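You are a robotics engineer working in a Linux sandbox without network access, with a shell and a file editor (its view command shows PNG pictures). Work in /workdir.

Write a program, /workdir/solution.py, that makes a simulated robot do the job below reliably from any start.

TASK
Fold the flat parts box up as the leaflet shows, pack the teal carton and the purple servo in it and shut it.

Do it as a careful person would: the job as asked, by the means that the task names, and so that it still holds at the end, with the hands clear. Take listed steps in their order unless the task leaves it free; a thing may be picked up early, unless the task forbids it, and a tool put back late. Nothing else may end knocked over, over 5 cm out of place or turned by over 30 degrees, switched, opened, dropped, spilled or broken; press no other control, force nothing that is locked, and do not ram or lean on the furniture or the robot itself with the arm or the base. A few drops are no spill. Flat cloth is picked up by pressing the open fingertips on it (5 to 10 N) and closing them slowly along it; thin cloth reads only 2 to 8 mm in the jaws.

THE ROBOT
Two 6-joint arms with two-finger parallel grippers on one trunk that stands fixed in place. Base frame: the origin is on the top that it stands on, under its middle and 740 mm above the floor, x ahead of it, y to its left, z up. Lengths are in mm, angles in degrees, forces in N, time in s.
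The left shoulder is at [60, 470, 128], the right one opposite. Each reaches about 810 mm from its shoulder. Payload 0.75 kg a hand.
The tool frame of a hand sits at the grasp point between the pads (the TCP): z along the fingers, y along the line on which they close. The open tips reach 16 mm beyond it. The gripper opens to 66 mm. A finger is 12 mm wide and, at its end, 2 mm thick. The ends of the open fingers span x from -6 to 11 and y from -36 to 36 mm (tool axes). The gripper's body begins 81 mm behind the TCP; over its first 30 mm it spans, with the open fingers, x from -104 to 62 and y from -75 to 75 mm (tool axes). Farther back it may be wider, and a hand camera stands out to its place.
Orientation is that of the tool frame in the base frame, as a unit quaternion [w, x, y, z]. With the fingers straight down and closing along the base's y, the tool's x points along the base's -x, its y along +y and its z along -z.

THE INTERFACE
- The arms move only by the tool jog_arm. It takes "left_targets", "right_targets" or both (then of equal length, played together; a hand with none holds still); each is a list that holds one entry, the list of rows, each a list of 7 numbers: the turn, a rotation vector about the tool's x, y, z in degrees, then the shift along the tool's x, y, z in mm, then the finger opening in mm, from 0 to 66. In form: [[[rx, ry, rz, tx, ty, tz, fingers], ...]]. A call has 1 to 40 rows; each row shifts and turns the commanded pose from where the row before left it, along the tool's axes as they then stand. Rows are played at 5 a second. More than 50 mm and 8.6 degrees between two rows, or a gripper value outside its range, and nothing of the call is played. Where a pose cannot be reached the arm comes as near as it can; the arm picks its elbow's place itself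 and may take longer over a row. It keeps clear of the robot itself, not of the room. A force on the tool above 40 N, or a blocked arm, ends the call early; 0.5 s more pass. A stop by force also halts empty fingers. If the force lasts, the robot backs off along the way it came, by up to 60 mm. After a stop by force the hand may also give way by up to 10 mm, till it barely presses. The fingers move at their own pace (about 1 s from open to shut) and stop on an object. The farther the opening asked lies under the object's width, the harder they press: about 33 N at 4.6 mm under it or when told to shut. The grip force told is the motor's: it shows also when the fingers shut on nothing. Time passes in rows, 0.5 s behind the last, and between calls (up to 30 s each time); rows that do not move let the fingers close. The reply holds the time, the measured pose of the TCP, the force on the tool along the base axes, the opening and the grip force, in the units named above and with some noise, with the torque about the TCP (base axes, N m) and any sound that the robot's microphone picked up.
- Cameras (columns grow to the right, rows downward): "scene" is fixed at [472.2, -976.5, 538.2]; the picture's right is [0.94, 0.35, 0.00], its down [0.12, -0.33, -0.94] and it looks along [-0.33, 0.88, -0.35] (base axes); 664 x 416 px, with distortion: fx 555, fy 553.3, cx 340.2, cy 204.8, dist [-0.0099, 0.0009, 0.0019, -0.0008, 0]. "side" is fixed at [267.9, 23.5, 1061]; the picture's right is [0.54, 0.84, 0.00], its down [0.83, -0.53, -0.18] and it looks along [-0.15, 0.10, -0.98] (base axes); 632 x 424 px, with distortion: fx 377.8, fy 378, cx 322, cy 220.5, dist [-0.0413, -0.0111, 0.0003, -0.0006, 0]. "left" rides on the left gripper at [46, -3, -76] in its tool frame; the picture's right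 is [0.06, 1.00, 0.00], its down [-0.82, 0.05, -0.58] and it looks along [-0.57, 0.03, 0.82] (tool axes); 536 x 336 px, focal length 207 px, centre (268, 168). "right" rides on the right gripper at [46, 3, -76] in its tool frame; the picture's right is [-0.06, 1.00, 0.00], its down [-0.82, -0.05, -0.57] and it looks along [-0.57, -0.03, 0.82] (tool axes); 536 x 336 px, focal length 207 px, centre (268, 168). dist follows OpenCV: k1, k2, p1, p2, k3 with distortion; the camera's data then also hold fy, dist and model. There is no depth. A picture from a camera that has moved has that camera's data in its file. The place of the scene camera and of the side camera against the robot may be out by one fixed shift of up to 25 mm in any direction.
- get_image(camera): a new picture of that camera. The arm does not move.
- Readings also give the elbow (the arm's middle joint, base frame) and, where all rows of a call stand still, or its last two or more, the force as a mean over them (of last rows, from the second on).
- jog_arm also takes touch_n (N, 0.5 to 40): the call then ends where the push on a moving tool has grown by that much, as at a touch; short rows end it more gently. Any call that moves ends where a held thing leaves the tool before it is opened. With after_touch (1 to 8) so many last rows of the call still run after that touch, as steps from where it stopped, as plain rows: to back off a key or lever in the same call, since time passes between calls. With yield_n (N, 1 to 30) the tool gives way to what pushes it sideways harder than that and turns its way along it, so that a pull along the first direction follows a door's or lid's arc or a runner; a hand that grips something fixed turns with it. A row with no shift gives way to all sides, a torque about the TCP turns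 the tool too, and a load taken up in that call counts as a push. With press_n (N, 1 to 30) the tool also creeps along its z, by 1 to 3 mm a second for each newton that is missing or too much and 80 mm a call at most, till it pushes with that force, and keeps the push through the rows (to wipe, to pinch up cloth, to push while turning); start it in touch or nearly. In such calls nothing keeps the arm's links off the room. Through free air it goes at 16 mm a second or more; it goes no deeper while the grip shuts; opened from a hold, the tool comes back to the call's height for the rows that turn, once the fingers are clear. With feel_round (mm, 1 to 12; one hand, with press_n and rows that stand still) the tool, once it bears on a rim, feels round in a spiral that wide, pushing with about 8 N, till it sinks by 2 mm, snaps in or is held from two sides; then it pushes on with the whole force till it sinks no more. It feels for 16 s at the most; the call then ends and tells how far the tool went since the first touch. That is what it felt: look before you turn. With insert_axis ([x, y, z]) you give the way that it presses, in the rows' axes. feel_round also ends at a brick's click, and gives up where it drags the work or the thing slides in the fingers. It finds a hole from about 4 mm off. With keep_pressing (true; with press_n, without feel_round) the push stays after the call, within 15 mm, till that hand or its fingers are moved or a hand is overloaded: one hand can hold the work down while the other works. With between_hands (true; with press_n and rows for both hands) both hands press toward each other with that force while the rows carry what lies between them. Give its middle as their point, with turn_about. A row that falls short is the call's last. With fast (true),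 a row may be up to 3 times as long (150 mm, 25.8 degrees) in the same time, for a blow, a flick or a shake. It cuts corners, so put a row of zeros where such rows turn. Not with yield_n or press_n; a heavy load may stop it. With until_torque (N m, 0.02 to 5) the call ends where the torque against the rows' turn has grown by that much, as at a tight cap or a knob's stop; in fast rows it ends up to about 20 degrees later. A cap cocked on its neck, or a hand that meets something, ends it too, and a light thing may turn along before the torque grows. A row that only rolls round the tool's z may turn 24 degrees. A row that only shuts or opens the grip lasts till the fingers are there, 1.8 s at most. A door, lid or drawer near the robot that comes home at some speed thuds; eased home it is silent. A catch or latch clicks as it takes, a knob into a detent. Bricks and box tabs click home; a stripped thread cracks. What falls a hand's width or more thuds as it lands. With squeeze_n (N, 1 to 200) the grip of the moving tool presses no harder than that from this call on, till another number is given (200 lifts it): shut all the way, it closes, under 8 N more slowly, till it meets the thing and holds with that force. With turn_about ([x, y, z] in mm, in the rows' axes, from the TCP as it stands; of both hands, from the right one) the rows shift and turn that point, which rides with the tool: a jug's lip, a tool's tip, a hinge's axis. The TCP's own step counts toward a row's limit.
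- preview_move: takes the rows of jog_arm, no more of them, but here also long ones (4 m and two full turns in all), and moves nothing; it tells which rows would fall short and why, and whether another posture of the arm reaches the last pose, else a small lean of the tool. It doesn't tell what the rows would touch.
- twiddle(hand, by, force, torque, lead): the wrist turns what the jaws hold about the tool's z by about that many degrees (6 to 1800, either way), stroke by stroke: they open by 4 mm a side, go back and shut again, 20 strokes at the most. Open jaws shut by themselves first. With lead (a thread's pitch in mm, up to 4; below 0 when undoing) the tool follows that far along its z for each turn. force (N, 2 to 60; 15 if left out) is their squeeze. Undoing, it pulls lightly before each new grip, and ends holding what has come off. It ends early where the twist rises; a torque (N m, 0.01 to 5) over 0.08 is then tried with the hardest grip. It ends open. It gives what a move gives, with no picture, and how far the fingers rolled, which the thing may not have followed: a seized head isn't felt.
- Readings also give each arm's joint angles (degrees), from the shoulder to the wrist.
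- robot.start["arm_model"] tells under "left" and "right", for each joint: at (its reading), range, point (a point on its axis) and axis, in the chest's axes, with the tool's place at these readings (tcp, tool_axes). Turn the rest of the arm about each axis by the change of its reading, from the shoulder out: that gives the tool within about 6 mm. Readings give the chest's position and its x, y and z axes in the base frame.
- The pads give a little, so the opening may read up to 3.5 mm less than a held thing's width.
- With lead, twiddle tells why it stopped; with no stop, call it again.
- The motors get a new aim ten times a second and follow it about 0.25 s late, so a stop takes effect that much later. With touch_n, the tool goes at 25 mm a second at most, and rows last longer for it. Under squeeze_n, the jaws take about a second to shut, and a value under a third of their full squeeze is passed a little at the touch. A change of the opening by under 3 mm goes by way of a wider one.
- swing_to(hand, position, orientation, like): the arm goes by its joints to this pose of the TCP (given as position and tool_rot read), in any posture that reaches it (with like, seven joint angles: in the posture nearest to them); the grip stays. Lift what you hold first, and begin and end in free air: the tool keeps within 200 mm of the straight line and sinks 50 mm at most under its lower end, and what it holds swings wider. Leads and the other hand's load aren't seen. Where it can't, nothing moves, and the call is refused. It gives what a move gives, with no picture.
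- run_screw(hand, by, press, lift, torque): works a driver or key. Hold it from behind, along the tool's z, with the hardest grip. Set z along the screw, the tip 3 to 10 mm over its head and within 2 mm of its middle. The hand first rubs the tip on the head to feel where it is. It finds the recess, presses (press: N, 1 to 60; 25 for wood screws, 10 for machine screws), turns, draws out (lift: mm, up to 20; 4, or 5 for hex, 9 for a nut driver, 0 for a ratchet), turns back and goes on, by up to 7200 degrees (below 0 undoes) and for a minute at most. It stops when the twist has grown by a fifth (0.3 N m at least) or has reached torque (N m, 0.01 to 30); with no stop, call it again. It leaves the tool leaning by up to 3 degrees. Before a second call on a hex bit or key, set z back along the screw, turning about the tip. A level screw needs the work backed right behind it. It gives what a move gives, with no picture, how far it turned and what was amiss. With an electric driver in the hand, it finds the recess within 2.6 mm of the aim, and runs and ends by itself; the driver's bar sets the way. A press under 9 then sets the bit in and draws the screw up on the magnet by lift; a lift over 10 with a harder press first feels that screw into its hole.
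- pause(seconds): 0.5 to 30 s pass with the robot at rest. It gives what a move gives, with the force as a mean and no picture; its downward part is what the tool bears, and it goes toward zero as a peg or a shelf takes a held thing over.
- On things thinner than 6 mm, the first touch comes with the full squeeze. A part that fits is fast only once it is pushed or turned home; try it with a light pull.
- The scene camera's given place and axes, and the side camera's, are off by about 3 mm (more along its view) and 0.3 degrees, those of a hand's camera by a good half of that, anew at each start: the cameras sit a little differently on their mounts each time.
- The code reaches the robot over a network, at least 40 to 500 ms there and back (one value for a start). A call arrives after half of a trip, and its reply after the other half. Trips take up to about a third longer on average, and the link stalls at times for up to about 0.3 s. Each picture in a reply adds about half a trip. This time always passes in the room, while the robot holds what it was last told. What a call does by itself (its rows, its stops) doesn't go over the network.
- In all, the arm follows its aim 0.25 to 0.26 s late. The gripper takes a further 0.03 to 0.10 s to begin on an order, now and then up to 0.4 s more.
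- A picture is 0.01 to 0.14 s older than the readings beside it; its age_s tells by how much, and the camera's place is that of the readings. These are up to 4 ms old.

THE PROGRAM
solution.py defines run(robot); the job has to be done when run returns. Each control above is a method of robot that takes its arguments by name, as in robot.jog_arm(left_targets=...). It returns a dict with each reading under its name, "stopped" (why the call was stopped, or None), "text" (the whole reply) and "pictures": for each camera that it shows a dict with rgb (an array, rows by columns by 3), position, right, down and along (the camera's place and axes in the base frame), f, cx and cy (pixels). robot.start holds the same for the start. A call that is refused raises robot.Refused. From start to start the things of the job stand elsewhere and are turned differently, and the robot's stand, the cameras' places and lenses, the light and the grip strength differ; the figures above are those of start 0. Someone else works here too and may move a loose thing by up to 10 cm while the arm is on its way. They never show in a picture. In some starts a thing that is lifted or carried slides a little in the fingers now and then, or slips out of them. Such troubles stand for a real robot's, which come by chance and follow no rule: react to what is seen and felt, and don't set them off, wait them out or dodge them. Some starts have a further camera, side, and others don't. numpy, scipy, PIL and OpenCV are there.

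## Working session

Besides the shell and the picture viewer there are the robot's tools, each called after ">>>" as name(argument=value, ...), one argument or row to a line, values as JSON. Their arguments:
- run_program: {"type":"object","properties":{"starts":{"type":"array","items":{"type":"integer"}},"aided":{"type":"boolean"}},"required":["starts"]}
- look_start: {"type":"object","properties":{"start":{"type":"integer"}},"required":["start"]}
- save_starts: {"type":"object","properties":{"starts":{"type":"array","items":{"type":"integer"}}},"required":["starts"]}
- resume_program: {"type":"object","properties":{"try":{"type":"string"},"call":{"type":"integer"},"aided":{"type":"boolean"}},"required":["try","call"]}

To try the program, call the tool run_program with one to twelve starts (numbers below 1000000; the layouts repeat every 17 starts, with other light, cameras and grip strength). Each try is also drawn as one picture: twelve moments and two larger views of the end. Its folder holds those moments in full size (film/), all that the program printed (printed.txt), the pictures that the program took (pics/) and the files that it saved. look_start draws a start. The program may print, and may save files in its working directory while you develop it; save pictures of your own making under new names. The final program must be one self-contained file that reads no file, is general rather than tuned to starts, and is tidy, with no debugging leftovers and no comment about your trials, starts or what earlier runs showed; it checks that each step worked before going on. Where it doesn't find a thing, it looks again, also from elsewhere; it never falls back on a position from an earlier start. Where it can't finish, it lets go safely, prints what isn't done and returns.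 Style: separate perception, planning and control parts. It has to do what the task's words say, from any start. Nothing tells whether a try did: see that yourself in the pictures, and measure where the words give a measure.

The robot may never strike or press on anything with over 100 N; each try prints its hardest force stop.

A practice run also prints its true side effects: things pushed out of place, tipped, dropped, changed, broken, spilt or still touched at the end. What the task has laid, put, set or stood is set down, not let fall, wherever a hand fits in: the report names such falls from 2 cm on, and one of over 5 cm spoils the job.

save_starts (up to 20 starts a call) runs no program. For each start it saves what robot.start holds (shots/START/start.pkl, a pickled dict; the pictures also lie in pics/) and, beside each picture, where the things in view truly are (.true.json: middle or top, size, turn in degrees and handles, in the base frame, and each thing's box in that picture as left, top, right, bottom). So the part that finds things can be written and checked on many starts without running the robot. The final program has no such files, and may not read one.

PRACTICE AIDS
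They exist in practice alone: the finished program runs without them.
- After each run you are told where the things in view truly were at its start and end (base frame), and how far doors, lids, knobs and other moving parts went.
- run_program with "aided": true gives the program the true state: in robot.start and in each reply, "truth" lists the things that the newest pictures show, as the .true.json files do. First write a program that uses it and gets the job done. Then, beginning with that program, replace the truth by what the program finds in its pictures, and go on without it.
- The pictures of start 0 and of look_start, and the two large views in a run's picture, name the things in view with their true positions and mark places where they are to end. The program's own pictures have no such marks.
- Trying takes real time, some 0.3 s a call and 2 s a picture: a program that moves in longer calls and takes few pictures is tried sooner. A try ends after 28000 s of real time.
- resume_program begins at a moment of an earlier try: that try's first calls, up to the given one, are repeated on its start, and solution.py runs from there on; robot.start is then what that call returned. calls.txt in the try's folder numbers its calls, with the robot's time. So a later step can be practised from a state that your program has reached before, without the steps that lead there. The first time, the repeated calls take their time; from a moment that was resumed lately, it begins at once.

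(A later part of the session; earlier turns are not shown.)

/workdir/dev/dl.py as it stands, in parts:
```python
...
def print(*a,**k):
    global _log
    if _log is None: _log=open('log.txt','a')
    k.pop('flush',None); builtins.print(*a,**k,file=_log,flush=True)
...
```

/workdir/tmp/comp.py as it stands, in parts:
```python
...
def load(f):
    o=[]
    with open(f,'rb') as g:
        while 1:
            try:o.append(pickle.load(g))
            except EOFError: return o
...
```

```bash
cd /workdir; for s in 88 91 86; do echo "#$s"; sed -n '/== fold_sides/,/== fold_back_ears/p' runs/082_start$s/log.txt | sed 's/  */ /g' | grep -v "^ L.*[0-9])$" | cut -c1-130; done
```

```text
#88
== fold_sides call 22 t51
 slid (-6 13) rest (-2 -3) lead (-4 3 -4) (1 -10 4)
 holds left 7 (2 -3 11)
 holds left 7 (0 -1 13)
 slid (59 -22) rest (-2 -2) lead (3 -5 -3) (-5 2 10)
 squared (129 -179 164) T(135 -181 163)
 holds left 7 (2 -3 13)
 slid (48 -17) rest (-2 0) lead (-8 -2 -3) (9 6 8)
 squared (139 -180 169) T(142 -181 167)
 holds left 7 (2 0 12)
 slid (33 -9) rest (2 2) lead (0 2 -5) (-7 -12 22)
 squared (143 -181 171) T(143 -182 167)
 holds left 25 (2 2 27)
 holds left 7 (-2 7 10)
 slid (33 -9) rest (6 -2) lead (-2 4 -5) (-3 -5 -2)
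 squared (152 -180 173) T(147 -182 170)
 holds left 7 (0 2 12)
 slid (24 -5) rest (-1 -1) lead (4 -3 -4) (-9 -4 10)
 squared (158 -179 175) T(151 -181 172)
 holds left 7 (3 -4 14)
 slid (16 -3) rest (9 -2) lead (5 -4 -4) (-12 -3 22)
 squared (162 -178 177) T(155 -180 173)
 slid (-17 -10) rest (19 1) lead (13 5 -3) (-4 7 9)
 holds left 7 (-1 8 11)
 holds left 25 (0 -0 24)
 picked 29
 L25r 23/55 (149 -202 174) T(142 -203 173) tilt1 s-=11/11
 L26r 26/72 (147 -204 173) T(138 -206 170) tilt2 s-=50/52[10]
 swung (44 156) (-1 -12 26)
 >fold_s1477 t283 s-=161 s+=0 e--=-78 e+-=1 front=0 top=-0 inner=-0 (-40 -34 24) F(-1 12 26) g24/0 lean(-25 16) T(137 -206 2 170 0
 L27r 28/72 (146 -205 172) T(138 -206 170) s-=96/100[0] e--=-45/-25 e-+=-45/-25
 L28r 20/42 (144 -203 171) T(138 -206 170) s-=96/97[10] e--=-45/-25 e-+=-45/-25
 L29r 38/84 (143 -204 171) T(138 -206 170) e--=-45/-44[7] e-+=-45/-44[1]
 L30r 56/140 (145 -190 169) T(141 -189 169) e-+=-45/-48[4]
 slid (-13 2) rest (3 -2) lead (-6 -5 -2) (2 10 8)
 L31l 59/122 (126 -185 169) T(126 -186 169) e-+=-45/-48[4]
 holds left 7 (0 -4 12)
 holds left 7 (2 -4 12)
 slid (32 -9) rest (-3 -2) lead (3 -4 -4) (-4 1 7)
 squared (134 -187 173) T(130 -188 171)
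 holds left 7 (0 -1 11)
 slid (21 -5) rest (-1 -1) lead (4 -3 -4) (-7 -2 8)
 squared (140 -187 176) T(135 -187 173)
 holds left 25 (0 1 26)
 picked 29
 L37r 30/61 (155 -190 178) T(150 -192 177) tilt1 s+=11/11
 L38r 25/55 (154 -192 178) T(150 -192 177) s+=56/56[8]
 swung (48 149) (-8 -15 32)
 >fold_s1477 t426 s-=95 s+=148 e--=-45 e+-=-24 front=0 top=0 inner=0 (40 -35 32) F(8 15 32) g25/0 lean(26 17) T(151 -192 2 177 0)
 L39r 30/63 (153 -191 178) T(151 -192 177) s+=94/92[6] e+-=-32/-25 e++=-33/-25
 L40r 43/92 (153 -191 178) T(151 -192 177) e+-=-32/-32[5] e++=-33/-32[2]
== fold_back_ears call 257 t446
#91
== fold_sides call 27 t50
 slid (154 -22) rest (-1 2) lead (5 2 -4) (-9 8 11)
 holds right 7 (-0 7 12)
 holds right 7 (-1 6 13)
 slid (-69 -3) rest (3 1) lead (1 8 -2) (-3 -4 27)
 squared (145 185 -14) T(153 187 -18)
 holds right 7 (0 4 11)
 slid (-47 -7) rest (-1 2) lead (-7 2 -3) (5 -6 2)
 squared (137 187 -11) T(150 188 -17)
 holds right 7 (-1 6 13)
 slid (-37 -7) rest (2 2) lead (-4 1 -4) (2 -4 -4)
 squared (130 188 -8) T(146 188 -14)
 holds right 25 (-1 1 26)
 slid (28 22) rest (1 3) lead (5 7 -3) (-1 -9 9)
 holds right 7 (0 8 12)
 holds right 7 (1 6 13)
 slid (-32 -4) rest (-2 -4) lead (-0 -3 -5) (-1 6 -4)
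 squared (153 186 -7) T(164 191 -11)
 holds right 7 (-1 3 11)
 slid (-23 -4) rest (-3 -3) lead (-1 -0 -4) (-1 6 -4)
 squared (147 187 -4) T(161 192 -10)
 holds right 25 (0 2 25)
 picked 29
 L27l 26/62 (162 191 -9) T(177 196 -12) s-=11/11
 L28l 23/55 (165 191 -10) T(180 196 -14) s-=54/55[9]
 swung (50 154) (-4 3 12)
 >fold_s1477 t239 s-=158 s+=0 e--=-68 e+-=0 front=0 top=0 inner=-0 (-35 -31 29) F(-5 2 11) g26/0 lean(-26 16) T(181 195 2 -14 0)
 L29l 26/63 (165 191 -10) T(181 195 -14) s-=95/96[2] e--=-40/-25 e-+=-40/-25
 L30l 24/49 (167 191 -12) T(181 196 -14) s-=95/96[13] e--=-40/-25 e-+=-40/-25
 L31l 42/90 (167 191 -12) T(181 196 -14) e--=-40/-38[5] e-+=-40/-38[2]
 holds right 7 (2 -3 12)
 L32l 70/166 (167 188 -13) T(179 191 -14) e-+=-40/-42[6]
 slid (-42 -6) rest (1 1) lead (-5 1 -3) (7 -6 2)
 L33l 51/133 (155 188 -8) T(172 191 -10) s-=85/96
 squared (155 188 -8) T(172 191 -10)
 holds right 7 (1 -6 11)
 L34l 70/176 (156 188 -8) T(172 191 -10) s-=85/95
 slid (-27 -6) rest (1 3) lead (-5 2 -3) (4 -7 -2)
 L35l 52/131 (149 188 -5) T(169 191 -9) s-=85/95
 squared (149 188 -5) T(169 191 -9)
 holds right 7 (1 -2 11)
 L36l 71/175 (150 188 -6) T(169 191 -9) s-=85/95
 slid (-19 -5) rest (-1 -7) lead (-1 -5 -5) (-6 20 29)
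 L37l 54/134 (147 188 -4) T(167 191 -8) s-=85/95
 squared (147 188 -4) T(167 191 -8)
 holds right 25 (1 0 25)
 L38l 28/59 (147 188 -5) T(167 196 -8) s-=85/95
 picked 30
 L39l 26/54 (138 192 -1) T(157 202 -4) s-=85/95 s+=11/12
 L40l 20/48 (139 195 -1) T(155 202 -4) tilt2 s-=85/95 s+=54/55[10]
 swung (46 156) (4 2 19)
 >fold_s1477 t352 s-=85 s+=159 e--=-40 e+-=-70 front=0 top=-0 inner=-0 (38 -32 25) F(4 3 19) g25/0 lean(25 16) T(155 202 2 -4 0)
 L41l 26/60 (139 197 -1) T(155 202 -4) s-=85/95 s+=96/97[2] e+-=-44/-25 e++=-44/-25
 L42l 20/44 (140 196 -2) T(155 202 -4) s-=85/95 s+=96/92[10] e+-=-44/-25 e++=-44/-25
 L43l 34/79 (140 196 -2) T(155 202 -4) s-=85/95 e+-=-44/-43[5] e++=-44/-42[1]
== fold_back_ears call 255 t372
#86
== fold_sides call 5 t20
 slid (-28 4) rest (-1 -3) lead (-6 -2 -3) (3 -1 5)
 holds left 7 (3 -7 12)
 holds left 7 (2 -4 12)
 slid (81 -35) rest (1 3) lead (-4 -4 -3) (-2 -12 30)
 squared (148 -187 168) T(155 -193 167)
 holds left 7 (2 -5 11)
 slid (36 -9) rest (-2 -1) lead (3 -3 -4) (-6 -4 2)
 squared (162 -186 175) T(167 -191 173)
 holds left 7 (3 -6 11)
 !51 stopped in row 4 (right hand): the force on the tool passed 
 holds left 7 (1 -2 11)
#54 press_towards908 N (-4 107 5) lag(0 0 -0) F(-4 -5 2) g66 q(67 -16 151 -6 42 -10) 
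 slid (15 -2) rest (-7 5) lead (1 3 -5) (-2 -7 0)
 squared (166 -186 177) T(171 -191 175)
 slid (-21 -2) rest (18 2) lead (15 6 -3) (-6 7 9)
 holds left 7 (-2 10 12)
 holds left 25 (1 2 25)
 slid (-13 -8) rest (-2 -1) lead (-7 -4 -3) (6 7 8)
 holds left 7 (1 -2 11)
 holds left 25 (0 1 25)
 picked 27
 L15r 21/55 (142 -195 174) T(147 -202 175) s-=8/9
 L16r 29/65 (140 -196 173) T(143 -204 173) s-=47/48[10]
 swung (45 153) (2 -7 27)
 >fold_s1477 t212 s-=161 s+=0 e--=-78 e+-=0 front=0 top=0 inner=0 (-41 -31 27) F(-3 7 27) g24/0 lean(-25 17) T(143 -204 2 173 0)
 L17r 28/68 (139 -196 173) T(143 -204 173) s-=97/98[2] e--=-45/-25 e-+=-45/-25
 L18r 22/47 (138 -197 173) T(143 -204 173) s-=97/97[11] e--=-45/-25 e-+=-45/-25
 L19r 40/82 (138 -197 173) T(143 -204 173) e--=-45/-44[6] e-+=-45/-44[2]
 L20r 33/68 (137 -198 173) T(143 -204 173) e-+=-45/-44[2]
 picked 25
 L21r 30/63 (152 -198 177) T(160 -202 177) e-+=-45/-44[2] s+=7/8
 L22r 27/56 (152 -199 177) T(161 -202 177) e-+=-45/-44[2] s+=55/56[8]
 swung (49 154) (-5 -2 15)
 >fold_s1477 t281 s-=96 s+=159 e--=-45 e+-=-71 front=0 top=0 inner=-0 (36 -30 28) F(5 2 15) g25/0 lean(26 16) T(161 -202 2 177 0)
 L23r 29/64 (153 -198 177) T(161 -202 177) e-+=-45/-44[2] s+=95/94[5] e+-=-42/-25 e++=-42/-25
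 L24r 43/90 (153 -198 177) T(161 -202 177) e-+=-45/-44[3] e+-=-42/-42[5] e++=-42/-42[2]
== fold_back_ears call 170 t301
```

```bash
cd /workdir; ls runs/082_start88 | head -20; ls runs/082_start88 | wc -l; ls start0/pics; cat src/q_pack.py
```

```text
calls.txt
film.png
log.txt
ov007.jpg
ov008.jpg
ov009.jpg
ov010.jpg
ov011.jpg
ov012.jpg
ov013.jpg
ov014.jpg
ov015.jpg
ov016.jpg
ov017.jpg
ov018.jpg
ov019.jpg
ov020.jpg
ov021.jpg
ov022.jpg
ov023.jpg
196
000_left.json
000_left.png
000_right.json
000_right.png
000_scene.json
000_scene.png
000_side.json
000_side.png


class Packing(Bench):
    """Finding the things, and moving the two items with the far hand."""

    def survey(self):
        """Find the blank; the half of the table that it lies on gives each hand its part."""
        tracker = self.tracker
        for view in ((130, 250, 195), (90, 300, 230), (190, 200, 230)):
            for hand in sorted(HANDS, key=lambda each: abs(self.arms.tool(each).origin[1])):
                self.arms.travel(hand, self.overview(hand, *view))
            shots, fits = {hand: self.arms.shot(hand) for hand in HANDS}, {}
            for hand, side in zip(HANDS, (1, -1)):
                yaws = 90 - side * 90 + np.arange(-56, 57, 4)
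                fits[hand] = tracker.fit_anywhere(shots[hand], vec(110, side * 190, 0), 161, yaws)
            self.near, self.far = sorted(HANDS, key=lambda each: -fits[each].score)
            log('  survey', [(h, ii(f.state[[0, 1, 5]]), ii(f[:2])) for h, f in fits.items()])
            if fits[self.near].score > 25:
                break
        else:
            raise Unfinished("the flat box is not to be seen")
        self.lane = 1.0 if self.near == "left" else -1.0
        tracker.adopt(shots[self.near], fits[self.near])
        for item in (CARTON, SERVO):
            if not any(self.spot(shots[hand], item) for hand in (self.far, self.near)):
                self.seek(item)

    def spot(self, shot, item, level=0.0):
        """Note where a picture shows the item; tells whether it does."""
        found = find_item(shot, self.tracker.camera(shot), item, vec(100, -self.lane * 130, 0), 300, level)
        log('  spot', item.name, found and (ii([*found.place[:2], found.yaw]), round(found.quality, 2)), true_item(shot, item))
        if found:
            self.sightings[item.name] = found
        return bool(found)

    def seek(self, item):
        """Look for the item from several places."""
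        for view in ((130, 250, 170), (60, 270, 170), (170, 150, 170), (110, 330, 170), (200, 60, 170)):
            self.arms.travel(self.far, self.overview(self.far, *view), height=150)
            if self.spot(self.arms.shot(self.far), item):
                return
        raise Unfinished(f"the {item.name} is not to be seen")

    def grips(self, item):
        """Ways to take the item, as turns from its own yaw, the roomiest first."""
        def awkwardness(way):
            tool = self.grip(item, way, 3).frame
            corners = tool([(-104, 0, -96), (62, 0, -96), (0, 75, -96), (0, -75, -96)])
            room = np.linalg.norm(corners[:, :2], axis=1).min()
            rolled = abs(self.arms.roll(self.far, tool))
            return rolled / 4 + 3 * max(0, rolled - 150) + 3 * max(0, 70 - room) + (60 if way % 180 else 0)

        return sorted(range(0, 360, 180 if item is CARTON else 90), key=awkwardness)

    def grip(self, item, way, height):
        """The open hand over the item; close to the mast it leans away from that."""
        place, yaw, _ = self.sightings[item.name]
        level = turn((yaw + way) * Z)
        lean = unit(place * [1, 1, 0]) @ level * np.interp(norm(place[:2]), (110, 180), (16, 0))
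        axes = level @ turn([-np.clip(lean[1], -5, 5), lean[0], 0]) @ np.column_stack([X, -Y, -Z])
        return self.at(place + Z * height, axes, OPEN, frame=BASE)

    def line_up(self, item, attempt):
        """Bring the open fingers right over the item, looking again at each step."""
        hand, arms, height, last = self.far, self.arms, 80, None
        for _ in range(7):
            ways = self.grips(item)
            way = ways[attempt // 2 % len(ways)]
            if last is not None and height < 50:
                way = min(ways, key=lambda each: abs(wrap(self.sightings[item.name].yaw + each - last)))
            aimed, last = self.grip(item, way, height), self.sightings[item.name].yaw + way
            if height > 50:
                arms.travel(hand, aimed, height=115)
            else:
                arms.settle(hand, aimed)
            if not self.spot(arms.shot(hand), item):
                self.seek(item)
                height = 80
                continue
            way = min(ways, key=lambda each: abs(wrap(self.sightings[item.name].yaw + each - last)))
            miss = arms.tool(hand).relative(self.grip(item, way, height).frame)
            off, turned = norm(miss.origin[:2]), norm(rotation_vector(miss.axes))
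            if height < 50 and abs(miss.origin[1]) < 4 and off < 8 and turned < 7:
                return way
            height = 34 if off < 40 and turned < 40 else 80
        raise Snag(f"the hand does not line up with the {item.name}")

    def pick_up(self, item, attempt):
        """Take the item; gives the tool's place in the item's frame."""
        hand, arms = self.far, self.arms
        way = self.line_up(item, attempt)
        arms.move(hand, [self.grip(item, way, 10)], step=10)
        arms.press(hand, 3, [STILL] * 8)
        table = arms.tool(hand)(Z * TIP)[2]
        log('  touch', round(table))
        if table > 14:
            raise Snag(f"a finger came down on the {item.name}")
        arms.move(hand, [arms.shifted(hand, Z * 3), Pose(None, 0), STILL])
        if not self.has_hold():
            raise Snag(f"the fingers missed the {item.name}")
        self.carried = item
        place, yaw, _ = self.sightings[item.name]
        lying = Frame(turn((yaw + way) * Z), place)
        held = lying.relative(arms.tool(hand))
        return Frame(held.axes, held.origin - vec(0, held(Z * TIP)[1], held(Z * TIP)[2] - 3))

    def has_hold(self):
        return 12 < self.arms.opening(self.far) < 60

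    def carry(self, poses):
        self.arms.move(self.far, poses + [STILL], step=22, turn_step=7)
        if not self.has_hold():
            name, self.carried = self.carried.name, None
            raise Snag(f"the {name} slipped out of the fingers")

    def carry_to(self, held, place, height):
        """Take what is held to this height over a place, rising on the way."""
        hand, arms = self.far, self.arms
        here, there = arms.goal(hand), Frame(place.axes, place.origin + Z * height).carry(held)
        rolled = arms.roll(hand, there) - arms.roll(hand, here)
        halfway = (here.origin + there.origin) / 2 * [1, 1, 0] + Z * there.origin[2]
        up = there.origin[2] - here.origin[2] if self.is_by_tray(here.origin) else min(height, 36)
        self.carry([arms.shifted(hand, Z * up), Pose(Frame(turn(rolled / 2 * Z) @ here.axes, halfway)), Pose(there)])

    def is_by_tray(self, point):
        return self.tracker.angle("front") > 45 and self.tracker.box().inside(point)[1] > -230

    def is_in_the_way(self, item):
        return -self.lane * self.sightings[item.name].place[1] < 140

    def free_place(self, item):
        """A bare spot between the mast and the far arm, away from the other item."""
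        own = self.sightings[item.name].place
        other = self.sightings[(SERVO if item is CARTON else CARTON).name].place
        places = [vec(x, -self.lane * y, 0) for x in range(15, 91, 15) for y in range(175, 296, 15)]
        return min(places, key=lambda place: norm(place - own) + 0.7 * abs(place[0] - 75)
                   + 10 * max(0, 110 - norm(place - other)))

    def put_aside(self, item, attempt):
        hand, arms = self.far, self.arms
        arms.travel(hand, self.grip(item, self.grips(item)[attempt // 2 % 2], 80), height=115)
        if not self.spot(arms.shot(hand), item):
            self.seek(item)
        if self.is_in_the_way(item):
            held = self.pick_up(item, attempt)
            place = Frame(self.station(0, 0).axes @ turn(-90 * Z), self.free_place(item))
            self.carry_to(held, place, 36)
            self.carry([Pose(Frame(place.axes, place.origin + Z * 9).carry(held))])
            self.set_down()
            if not self.spot(arms.shot(hand), item):
                self.seek(item)
        return not self.is_in_the_way(item)

    def clear_work_place(self):
        for item in sorted((CARTON, SERVO), key=lambda each: -abs(self.sightings[each.name].place[1])):
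            if -self.lane * self.sightings[item.name].place[1] < 175:
                self.insist(self.far, f"the {item.name} could not be put aside", self.put_aside, item, attempts=5)
        self.arms.travel(self.far, self.overview(self.far, 190, 250, 170))

    def is_packed(self, item):
        x, y, _ = self.tracker.box().inside(self.sightings[item.name].place)
        return abs(x) < 80 and abs(y) < 72

    def look_into_tray(self, item):
        shot = self.arms.shot(self.far)
        self.tracker.correct(shot, loose=True)
        return self.spot(shot, item, BOARD) and self.is_packed(item)

    def pack_item(self, item, x, attempt):
        hand, arms = self.far, self.arms
        if attempt:
            arms.travel(hand, self.at((0, -10, 110), self.across(hand), OPEN))
            if self.look_into_tray(item):
                return True
            self.seek(item)
        held = self.pick_up(item, attempt)

        def place():
            return self.tracker.box().carry(Frame(self.across(hand) @ np.diag([1, -1, -1]), vec(x, -6, BOARD)))

        def over(height):
            return Pose(Frame(place().axes, place().origin + Z * height).carry(held))

        self.carry_to(held, place(), 76)
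        for _ in range(3):
            aimed = place().origin
            self.look(hand)
            if norm(place().origin - aimed) < 30:
                break
            self.carry([over(76)])
        arms.settle(hand, over(70), tolerance=4)
        self.carry([over(10)])
        self.set_down()
        return self.look_into_tray(item)

    def pack(self):
        for item, x in ((CARTON, -32), (SERVO, 47)):
            self.insist(self.far, f"the {item.name} is not packed", self.pack_item, item, self.lane * x, attempts=6)
```

View /workdir/start0/pics/000_side.png

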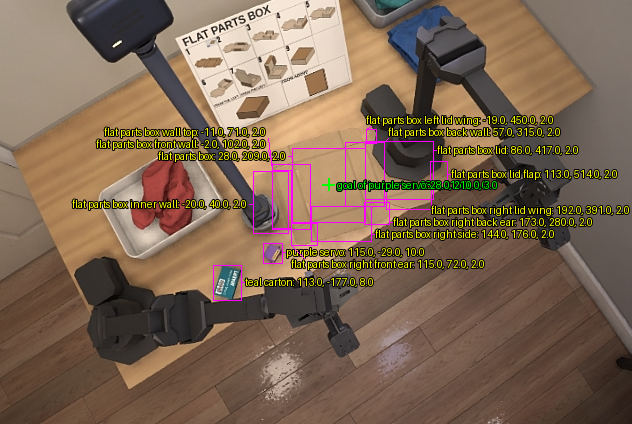

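```bash
cd /workdir; sed -n '100,448p' src/c_tracker.py
```

```text
class Tracker:
    """Kalman filter over the box's pose, its fold angles and each hand's pose error.

    It is corrected by matching the model's creases and cut edges to a picture.
    """

    BOX = np.arange(6)  # x, y, z, pitch, roll, yaw
    ERROR = {"left": np.arange(6, 12), "right": np.arange(12, 18)}
    FOLDS = 18
    HAND_ERROR = vec(8, 8, 5, 2.6, 2.8, 3.8)

    def __init__(self):
        self.state = np.zeros(self.FOLDS + len(NAMES))
        spread = [0.05] * 6 + [*self.HAND_ERROR] * 2 + [0.05] * len(NAMES)
        self.covariance = np.diag(np.square(spread))
        self.votes, self.margins = {}, {}
        self.covered = []  # panels that lie out of sight inside the box
        self.random = np.random.default_rng(0)

    # ---- what is believed

    def box(self, state=None):
        x, y, z, pitch, roll, yaw = (self.state if state is None else state)[self.BOX]
        return Frame(turn(yaw * Z) @ turn([pitch, roll, 0]), vec(x, y, z))

    def angle(self, name):
        return self.state[self.FOLDS + NAMES.index(name)]

    def panel(self, name):
        """The frame that maps flat-blank coordinates of a panel into the box frame."""
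        return panel_frames(self.state[self.FOLDS:])[name]

    def true_tool(self, hand, read, state=None):
        error = (self.state if state is None else state)[self.ERROR[hand]]
        return Frame(turn(error[3:]) @ read.axes, read.origin + error[:3])

    def read_tool(self, hand, true):
        error = self.state[self.ERROR[hand]]
        return Frame(turn(error[3:]).T @ true.axes, true.origin - error[:3])

    def camera(self, shot, state=None):
        return self.true_tool(shot.hand, shot.tool, state).carry(shot.mount)

    # ---- what the robot's own actions change

    def assume(self, index, value, spread):
        self.state[index] = value
        self.covariance[index, :] = self.covariance[:, index] = 0
        self.covariance[index, index] = np.square(spread)

    def expect(self, name, angle, spread):
        self.assume([self.FOLDS + NAMES.index(name)], angle, spread)
        self.votes.pop(name, None)

    def doubt(self, name, low, high, likely):
        """A fold has been worked on: its angle is open until the pictures agree on one."""
        angles = np.arange(low, high + 0.1, 1.5)
        self.expect(name, likely, 0.05)
        self.votes[name] = (angles, -np.abs(angles - likely) / 60)

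    def place_box(self, x, y, yaw, spread, yaw_spread):
        self.assume([0, 1, 5], (x, y, yaw), (spread, spread, yaw_spread))

    def loosen(self, index, spread):
        self.covariance[index, index] += np.square(spread)

    def loosen_box(self, spread, yaw_spread):
        self.loosen([0, 1, 5], (spread, spread, yaw_spread))

    def loosen_folds(self, spread):
        folded = self.FOLDS + np.flatnonzero(np.abs(self.state[self.FOLDS:]) > 10)
        self.loosen(folded, spread)

    def loosen_hand(self, hand, shift, turned):
        """A hand's error wanders about zero as the hand moves."""
        index, usual = self.ERROR[hand], self.HAND_ERROR
        change = np.repeat([2 + 0.008 * shift + 0.02 * turned, 0.5 + 0.012 * turned], 3)
        kept = np.sqrt(1 - np.minimum(change / usual, 0.9) ** 2)
        self.state[index] *= kept
        self.covariance[index, :] *= kept[:, None]
        self.covariance[:, index] *= kept
        self.loosen(index, usual * np.sqrt(1 - kept ** 2))

    # ---- matching

    def lines(self, shot, state, pieces):
        """The chosen edge pieces in the box frame, and the camera there."""
        frames = panel_frames(state[self.FOLDS:])
        camera = self.box(state).relative(self.camera(shot, state))
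        panel = EDGES.panel[pieces]
        axes = np.array([frame.axes for frame in frames.values()])[panel]
        origins = np.array([frame.origin for frame in frames.values()])[panel]
        middle, span, outward = (np.einsum("nij,nj->ni", axes, column[pieces])
                                 for column in EDGES[:3])
        middle += origins
        sight, face = camera.origin - middle, axes[:, :, 2]
        on_face = EDGES.crease[pieces] | ((sight * outward).sum(1) < 0)
        middle += face * (np.sign((sight * face).sum(1)) * on_face * BOARD / 2)[:, None]
        return middle, span, outward, camera, frames

    def match(self, shot, state, pieces, reach):
        """How much the picture looks like each piece, at offsets across it (in pixels)."""
        middle, span, outward, camera, frames = self.lines(shot, state, pieces)
        pixels = shot.project(camera.inside(middle))
        along = shot.project(camera.inside(middle + span / 2)) - shot.project(
            camera.inside(middle - span / 2))
        length = np.linalg.norm(along, axis=1)
        normals = along[:, ::-1] * [1, -1] / (length[:, None] + 1e-9)
        gain = ((shot.project(camera.inside(middle + outward)) - pixels) * normals).sum(1)
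        normals *= np.where(gain < 0, -1, 1)[:, None]
        depth = camera.inside(middle)[:, 2]
        size = vec(*shot.rgb.shape[1::-1])
        keep = (depth > 30) & (length > 2) & (np.abs(pixels - size / 2) < size / 2 + reach).all(1)
        keep[keep] = ~hidden_by_panels(middle[keep], camera.origin, frames)
        if not keep.any():
            return None
        pieces, pixels, normals, along = pieces[keep], pixels[keep], normals[keep], along[keep]
        scale = shot.focal / depth[keep]

        offsets = np.arange(-reach - 7, reach + 7.1, 0.5)
        taps = np.linspace(-0.45, 0.45, 7)
        values = shot.sample(shot.layers, pixels[:, None, None]
                             + normals[:, None, None] * offsets[:, None, None]
                             + along[:, None, None] * taps[:, None])
        usable = minimum_filter1d(values[..., 2].min(2), 11, axis=1) > 0.5
        light, grey, _, warm = np.moveaxis(values.mean(2), -1, 0)

        def derivative(profile, width, order):
            centred = profile - profile.mean(1, keepdims=True)
            return gaussian_filter1d(centred, 2 * width, 1, order, truncate=5) * (2 * width) ** order

        thin, wide = derivative(light, 1.1, 2), derivative(light, 2.2, 2)
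        step = np.abs(derivative(light, 1.2, 1))
        close = (scale > 1.2)[:, None]
        groove = np.where(close, wide, derivative(light, 1.4, 2)) - 0.35 * step
        lying = ((middle[keep, 2] < 5) & (np.abs(outward[keep, 2]) < 0.2))[:, None]
        folded = (np.abs(state[self.FOLDS + EDGES.panel[pieces]]) > 20)[:, None]
        crease = np.where(folded, np.maximum(groove / 0.025, step / 0.05), groove / 0.012)
        flat_cut = np.maximum(-derivative(grey, 1.2, 1) / 0.015, (thin - 0.35 * step) / 0.04)
        raised_cut = np.maximum(np.where(close, wide, thin) / 0.06, step / 0.09)
        strength = np.where(EDGES.crease[pieces, None], crease,
                            np.where(lying, flat_cut, raised_cut))
        on_card = np.maximum(np.roll(warm, 8, 1), np.roll(warm, -8, 1)) > 0.5
        strength = np.tanh(strength).clip(0) * on_card * usable
        return Match(pieces, middle[keep], pixels, normals, scale, offsets, strength, usable)

    def jacobian(self, shot, state, found):
        """By how many pixels each piece moves across itself with each entry of the state."""
        box, camera = self.box(state), self.camera(shot, state)
        points = box(found.points)
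        local = camera.inside(points)
        slope = np.column_stack([found.normals, -(found.normals * local[:, :2]).sum(1) / local[:, 2]])
        slope = slope * found.scale[:, None] @ camera.axes.T

        def turning(pivot):
            return np.radians(np.cross(points - pivot, slope))

        jacobian = np.zeros((len(points), len(state)))
        jacobian[:, self.BOX] = np.column_stack([slope, turning(box.origin) @ box.axes])
        wrist = self.true_tool(shot.hand, shot.tool, state).origin
        jacobian[:, self.ERROR[shot.hand]] = -np.column_stack([slope, turning(wrist)])
        frames = panel_frames(state[self.FOLDS:])
        for index, (name, panel) in enumerate(PANELS.items()):
            frame = box.carry(frames[name])
            rate = turning(frame(panel.outward * panel.hinge + Z * BOARD / 2)) @ frame.axes @ np.cross(panel.outward, Z)
            jacobian[:, self.FOLDS + index] = rate * np.isin(EDGES.panel[found.pieces], family(name))
        return jacobian.clip(-40, 40)

    def search(self, shot, prior, covariance, pieces):
        """Cross-entropy search over the poses and the less certain folds, coarse to fine."""
        folds = self.FOLDS + np.flatnonzero(np.diag(covariance)[self.FOLDS:] > 4.5)
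        index = np.r_[self.BOX, self.ERROR[shot.hand], folds]
        covariance = covariance[np.ix_(index, index)]
        information, state = np.linalg.inv(covariance), prior.copy()
        for reach, share in ((32, 1.5), (20, 0.4), (10, 0.08), (5, 0.01)):
            found = self.match(shot, state, pieces, reach)
            if found is None:
                break
            jacobian = self.jacobian(shot, state, found)[:, index]
            expected = np.median(np.sqrt(((jacobian @ covariance) * jacobian).sum(1) * share))
            mean, spread = np.zeros(len(index)), covariance * share
            rows = np.arange(len(jacobian))
            evidence = found.strength - 0.15 * found.usable
            for k in range(7):
                width = max(0.5, min(expected / 3, reach / 7) * 0.75 ** k)
                smooth = gaussian_filter1d(evidence, 2 * width, 1) * np.sqrt(width + 0.5)
                trials = mean + self.random.standard_normal((1200, len(index))) @ np.linalg.cholesky(spread).T
                trials[0] = mean
                columns = np.rint((trials @ jacobian.T - found.offsets[0]) * 2).astype(int)
                away = trials + (state - prior)[index]
                scores = smooth[rows, columns.clip(0, len(found.offsets) - 1)].sum(1)
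                scores -= 0.25 * ((away @ information) * away).sum(1)
                best = trials[np.argsort(-scores)[:60]]
                mean, spread = best.mean(0), np.cov(best.T) * 1.3 + covariance * 1e-5
            state[index] += mean
        return state

    def sweep(self, shot, centre, reach, yaws, count):
        """Slide the whole model over the table; the best few places as (x, y, yaw)."""
        middle, span, _, eye, frames = self.lines(shot, self.state, self.settled_pieces())
        seen = np.flatnonzero(~hidden_by_panels(middle, eye.origin, frames))[::2]
        ends = np.stack([middle[seen] - span[seen] / 2, middle[seen] + span[seen] / 2])
        camera, maps = self.camera(shot), shot.line_maps(4)
        offsets = np.arange(-reach, reach + 1, 7.0)
        places = np.array([(x, y, 0) for x in offsets for y in offsets]) + centre
        origins = camera.inside(places).astype(np.float32)[:, None, None]
        scores = []
        for yaw in yaws:
            local = origins + (ends @ turn(yaw * Z).T @ camera.axes).astype(np.float32)
            a, b = np.moveaxis(shot.project(local), 1, 0)
            way = np.rint(np.arctan2(*(b - a).T[::-1]).T * 8 / np.pi).astype(int) % 8
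            column, row = np.moveaxis(((a + b) / 2 + 1).clip(0, vec(*maps.shape[:0:-1]) - 1).astype(int), -1, 0)
            scores.append((maps[way, row, column] * (local[:, 0, :, 2] > 30)).sum(1))
        scores, best = np.array(scores), []
        for _ in range(count):
            turned, place = np.unravel_index(scores.argmax(), scores.shape)
            best.append((*places[place, :2], yaws[turned]))
            close = np.linalg.norm(places - places[place], axis=1) < 22
            scores[np.outer(np.abs(yaws - yaws[turned]) < 13, close)] = -np.inf
        return best

    @staticmethod
    def peaks(found, slack=0.0):
        """For each piece: the offset and strength of its best match nearby, and if it shows."""
        tolerance = (1.0 + 1.2 * found.scale + slack)[:, None]
        weighted = found.strength * np.exp(-0.5 * (found.offsets / tolerance) ** 2)
        columns = weighted.argmax(1)
        return found.offsets[columns], weighted.max(1), found.usable[:, len(found.offsets) // 2]

    def evidence(self, shot, state, pieces, known=None):
        """Points for the pieces that show and against those that should. Pieces that fall
        on a line which the `known` ones already explain count for nothing."""
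        found = self.match(shot, state, pieces, 4)
        if found is None:
            return 0.0, 0
        _, strength, shows = self.peaks(found)
        if known is not None:
            gap = found.pixels[:, None] - known.pixels
            shows = shows & ~((np.abs((gap * known.normals).sum(2)) < 2 + known.scale)
                              & (np.linalg.norm(gap, axis=2) < 9 * known.scale)
                              & (np.abs(found.normals @ known.normals.T) > 0.95)).any(1)
        return float((strength - 0.42)[shows].sum()), int(shows.sum())

    def pieces_of(self, names):
        """Which pieces move when these panels turn."""
        moving = np.zeros(len(EDGES.panel), bool)
        for name in names:
            members = family(name)
            moving |= np.isin(EDGES.panel, members) & ~(EDGES.crease & (EDGES.panel == members[0]))
        return moving

    def settled_pieces(self):
        """The pieces whose place in the box is known."""
        return np.flatnonzero(~self.pieces_of([*self.votes, *self.covered]))

    def fold_evidence(self, shot, name, angles):
        """How well a panel's edges match the picture at each of these fold angles."""
        open_children = [other for other in self.votes if NAMES.index(other) in family(name)[1:]]
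        pieces = np.flatnonzero(self.pieces_of([name]) & ~self.pieces_of(open_children))
        known = self.match(shot, self.state, self.settled_pieces(), 4)
        trial, scores = self.state.copy(), []
        for angle in angles:
            trial[self.FOLDS + NAMES.index(name)] = angle
            scores.append(self.evidence(shot, trial, pieces, known)[0])
        return np.array(scores)

    def vote(self, shot):
        """Add a picture's say on the doubted folds, and close those that it makes clear."""
        for name in [name for name in NAMES if name in self.votes]:
            angles, votes = self.votes[name]
            votes += self.fold_evidence(shot, name, angles)
            best = angles[np.argmax(gaussian_filter1d(votes, 1.0))]
            self.state[self.FOLDS + NAMES.index(name)] = best
            rival = votes[np.abs(angles - best) > 10].max(initial=0.0)
            self.margins[name] = votes.max() - max(rival, 0.0)
            if self.margins[name] > 4:
                self.expect(name, best, 2)

    def refine(self, shot, prior, covariance, state, pieces):
        """Iterated Kalman correction from the pieces that match."""
        narrowed = covariance
        for slack in (2.0, 1.0, 0.0):
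            found = self.match(shot, state, pieces, 6)
            if found is None:
                break
            offsets, strength, _ = self.peaks(found, slack)
            good = strength > 0.35
            if good.sum() < 6:
                break
            jacobian = self.jacobian(shot, state, found)[good]
            noise = np.diag(((0.8 + 1.2 * found.scale[good]) / strength[good]) ** 2)
            cross = covariance @ jacobian.T
            gain = np.linalg.solve(jacobian @ cross + noise, cross.T).T
            state = prior + gain @ (offsets[good] + jacobian @ (state - prior))
            narrowed = covariance - gain @ cross.T
        return state, (narrowed + narrowed.T) / 2

    def fit(self, shot, spread, place=None):
        """The best explanation of a picture, with the box this much less certain, or at
        another place. The filter stays as it is."""
        prior, covariance, index = self.state.copy(), self.covariance.copy(), [0, 1, 5]
        if place is not None:
            prior[index], covariance[index, :], covariance[:, index] = place, 0, 0
        covariance[index, index] += np.square([spread, spread, spread / 4])
        pieces = self.settled_pieces()
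        state = self.search(shot, prior, covariance, pieces)
        state, covariance = self.refine(shot, prior, covariance, state, pieces)
        return Fit(*self.evidence(shot, state, pieces), state, covariance)

    def fit_anywhere(self, shot, centre, reach, yaws, count=3):
        fits = [self.fit(shot, 6, place) for place in self.sweep(shot, centre, reach, yaws, count)]
        return max(fits, key=lambda fit: fit.score)

    def adopt(self, shot, fit):
        self.state, self.covariance = fit.state, fit.covariance
        self.vote(shot)

    def choose(self, shot, guesses, enough=1.0):
        """Adopt the guess, a dict of fold angles and their spreads, that fits a picture best.
        The first guess is taken at once if its score for each piece is enough."""
        state, covariance, fits = self.state, self.covariance, []
        for guess in guesses:
            self.state, self.covariance = state.copy(), covariance.copy()
            for name, (angle, spread) in guess.items():
                self.expect(name, angle, spread)
            fits.append(max((self.fit(shot, spread) for spread in (1, 6)), key=lambda fit: fit.score))
            if fits[0].score > enough * fits[0].count:
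                break
        log('   choose', [(ii(fit[:2]), ii([fit.state[18 + NAMES.index(n)] for n in guess])) for fit in fits])
        self.adopt(shot, max(fits, key=lambda fit: fit.score - 0.2 * fit.count))

    def correct(self, shot, loose):
        """Take in a picture; tells whether the box was recognised in it. A loose box is
        also sought farther off, in case it has been moved."""
        best = self.fit(shot, 1)
        for spread in (6, 16):
            if best.count < 20 or best.score < 0.36 * best.count:
                other = self.fit(shot, spread)
                best = other if other.score > best.score + 2 else best
        if loose and (best.count < 60 or best.score < 0.36 * best.count):
            other = self.fit_anywhere(shot, self.box().origin, 112, self.state[5] + np.arange(-24, 25, 4))
            if other.score > max(15, 1.15 * best.score + 4, 0.25 * other.count):
                best = other
        self.quality = best[:2]
        if best.count < 15 or best.score < 0.17 * best.count:
            return False
        self.adopt(shot, best)
        return True
```

```bash
cd /workdir; python3 -c "
import pickle;d=pickle.load(open('shots/0/start.pkl','rb'));print(d['arm_model']['left']['range'])"; for s in 87 88 90 91 92 95; do echo "#$s"; grep "^#\|SNAG\|LOST" runs/082_start$s/log.txt | sed 's/  */ /g' | cut -c1-140; done
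```

```text
[[-175.0, 175.0], [-104.0, 70.0], [0.0, 0.0], [2.0, 178.0], [-175.0, 175.0], [-105.0, 126.0], [-175.0, 175.0]]
#87
#166 keep_pressing888 N (-1 51 2) lag(0 0 0) F(0 3 1) g40 q(64 -5 140 0 47 69) stopped in row 4 (right hand): the force on the tool passed i
#247 tip_inner_wall1682 F (-7 -64 58) lag(0 0 0) F(-3 12 1) g50 q(78 31 76 3 59 76) stopped in row 4 (left hand): the force on the tool pass
#249 tip_inner_wall1682 F (-4 -70 39) lag(0 0 0) F(-0 1 1) g42 q(78 32 77 2 59 77) stopped in row 4 (left hand): the held thing left the too
#250 tip_inner_wall1682 F (-4 -70 39) lag(0 0 0) F(-3 13 2) g41 q(78 33 76 2 61 77) stopped in row 2 (left hand): the held thing left the to
#254 close_double_wall1706 F (-1 -70 21) lag(0 0 0) F(-1 4 0) g38 q(79 41 64 0 73 78) stopped in row 1 (left hand): the held thing left the 
#262 pinch_double_wall1699 F (-5 -82 22) lag(-5 -5 1) F(3 -22 1) g8 heard: click, click
#434 lower_lid2016 N (-3 80 72) lag(0 0 0) F(-3 -3 -2) g36 q(67 -14 152 120 16 -41) stopped in row 7 (right hand): the force on the tool cha
#448 push_flap_in2055 F (-2 -52 142) lag(0 0 0) F(-3 8 1) g57 q(78 17 80 2 79 72) stopped in row 6 (left hand): the held thing left the tool
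#88
 L10r LOST 18/134 (149 -184 181) T(135 -181 163)
#379 tip_inner_wall1682 F (3 -68 32) lag(0 0 0) F(-0 0 2) g41 q(79 36 72 0 66 77) stopped in row 2 (left hand): the held thing left the tool
#395 relax867 F (-4 -81 21) lag(-0 -0 -1) F(-3 15 4) g9 heard: click, click
 L87l LOST 5/34 (155 -51 181) T(155 -11 178) e+-~85 e++=90/94 back=84/89 lid=61/68 w+=93/100
 L88l LOST 4/38 (155 -51 181) T(155 -11 178) back=84/89 lid=61/68 w+=93/100
 L89l LOST 6/64 (155 -51 181) T(155 -11 178) back=84/89 lid=61/68 w+=93/100
#90
#180 keep_pressing888 N (1 53 3) lag(0 0 0) F(-2 3 -1) g45 q(66 -6 142 -0 46 73) stopped in row 4 (left hand): the force on the tool passed 
#267 tip_inner_wall1682 F (3 -66 33) lag(0 0 0) F(1 3 -1) g44 q(80 33 79 -1 60 79) stopped in row 2 (right hand): the held thing left the to
#268 tip_inner_wall1682 F (4 -68 32) lag(0 0 0) F(1 5 4) g39 q(80 33 79 -1 60 78) stopped in row 2 (right hand): the held thing left the too
#270 close_double_wall1706 F (3 -67 33) lag(0 0 0) F(2 15 2) g42 q(80 33 78 -2 61 78) stopped in row 2 (right hand): the held thing left the
#294 seat_tabs1739 F (-1 -75 65) lag(-1 2 4) F(1 0 10) g66 heard: click, click
 L67r LOST 3/35 (152 57 3) T(150 5 3) e--~87 e++=89/86 back=83/90 lid=60/62 flap=54/59 w-=95/101
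 L68r LOST 3/37 (152 57 3) T(150 5 3) back=83/90 flap=54/59 w-=95/101
 L69r LOST 6/53 (152 57 3) T(150 5 3) back=83/90 flap=54/59 w-=95/101
#91
 L12l LOST -16/134 (132 183 1) T(153 187 -18)
#284 keep_pressing888 N (2 50 3) lag(0 0 0) F(-0 1 3) g44 q(66 -1 135 1 44 65) stopped in row 4 (left hand): the force on the tool passed it
#373 tip_inner_wall1682 F (-4 -65 33) lag(0 0 0) F(1 8 3) g42 q(80 35 74 -1 62 81) stopped in row 2 (right hand): the held thing left the to
#374 tip_inner_wall1682 F (-2 -66 33) lag(0 0 0) F(0 6 1) g41 q(79 35 74 -1 62 80) stopped in row 2 (right hand): the held thing left the to
#454 seat_tabs1739 F (-1 -76 62) lag(-1 1 4) F(1 8 12) g66 heard: click, click
#543 hem_wing1895 N (49 121 150) lag(-0 -0 0) F(1 -1 2) g15 q(64 -4 107 2 73 -104) 
#92
#211 keep_pressing888 N (1 49 4) lag(0 0 0) F(0 -1 -0) g42 q(68 -1 135 4 44 75) stopped in row 4 (right hand): the force on the tool passed 
#324 seat_tabs1739 F (2 -76 61) lag(2 2 4) F(-1 5 13) g66 heard: click, click
#389 hem_wing1893 N (-51 108 157) lag(-0 -1 0) F(0 1 2) g14 q(64 3 97 3 82 -98) 
#493 lower_lid2016 N (-2 64 67) lag(0 0 0) F(2 1 4) g36 q(71 -6 147 145 15 -57) stopped in row 17 (right hand): the force on the tool change
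#95
#74 swing1434 N (-49 -33 30) lag(-2 -0 -0) F(-2 3 8) g23 q(43 5 129 44 56 -67) 
#147 keep_pressing888 N (0 51 3) lag(0 0 0) F(2 2 3) g44 q(65 -2 136 5 43 65) stopped in row 4 (right hand): the force on the tool passed it
#153 keep_pressing888 N (-0 51 3) lag(0 0 0) F(1 -1 7) g44 q(60 -11 146 6 42 60) stopped in row 4 (right hand): the force on the tool passed
#314 seat_tabs1739 F (0 -76 58) lag(-0 2 4) F(-2 9 12) g66 heard: click, click
#442 carry_to1276 F (60 -216 70) lag(0 0 0) F(-1 10 -1) g0 q(84 -6 126 -1 61 18) stopped in row 11 (left hand): the held thing left the tool
 SNAG the purple servo slipped out of the fingers
#494 lower_lid2016 N (-2 62 65) lag(0 0 0) F(-2 1 4) g36 q(65 -7 148 119 21 -40) stopped in row 17 (right hand): the force on the tool chang
```

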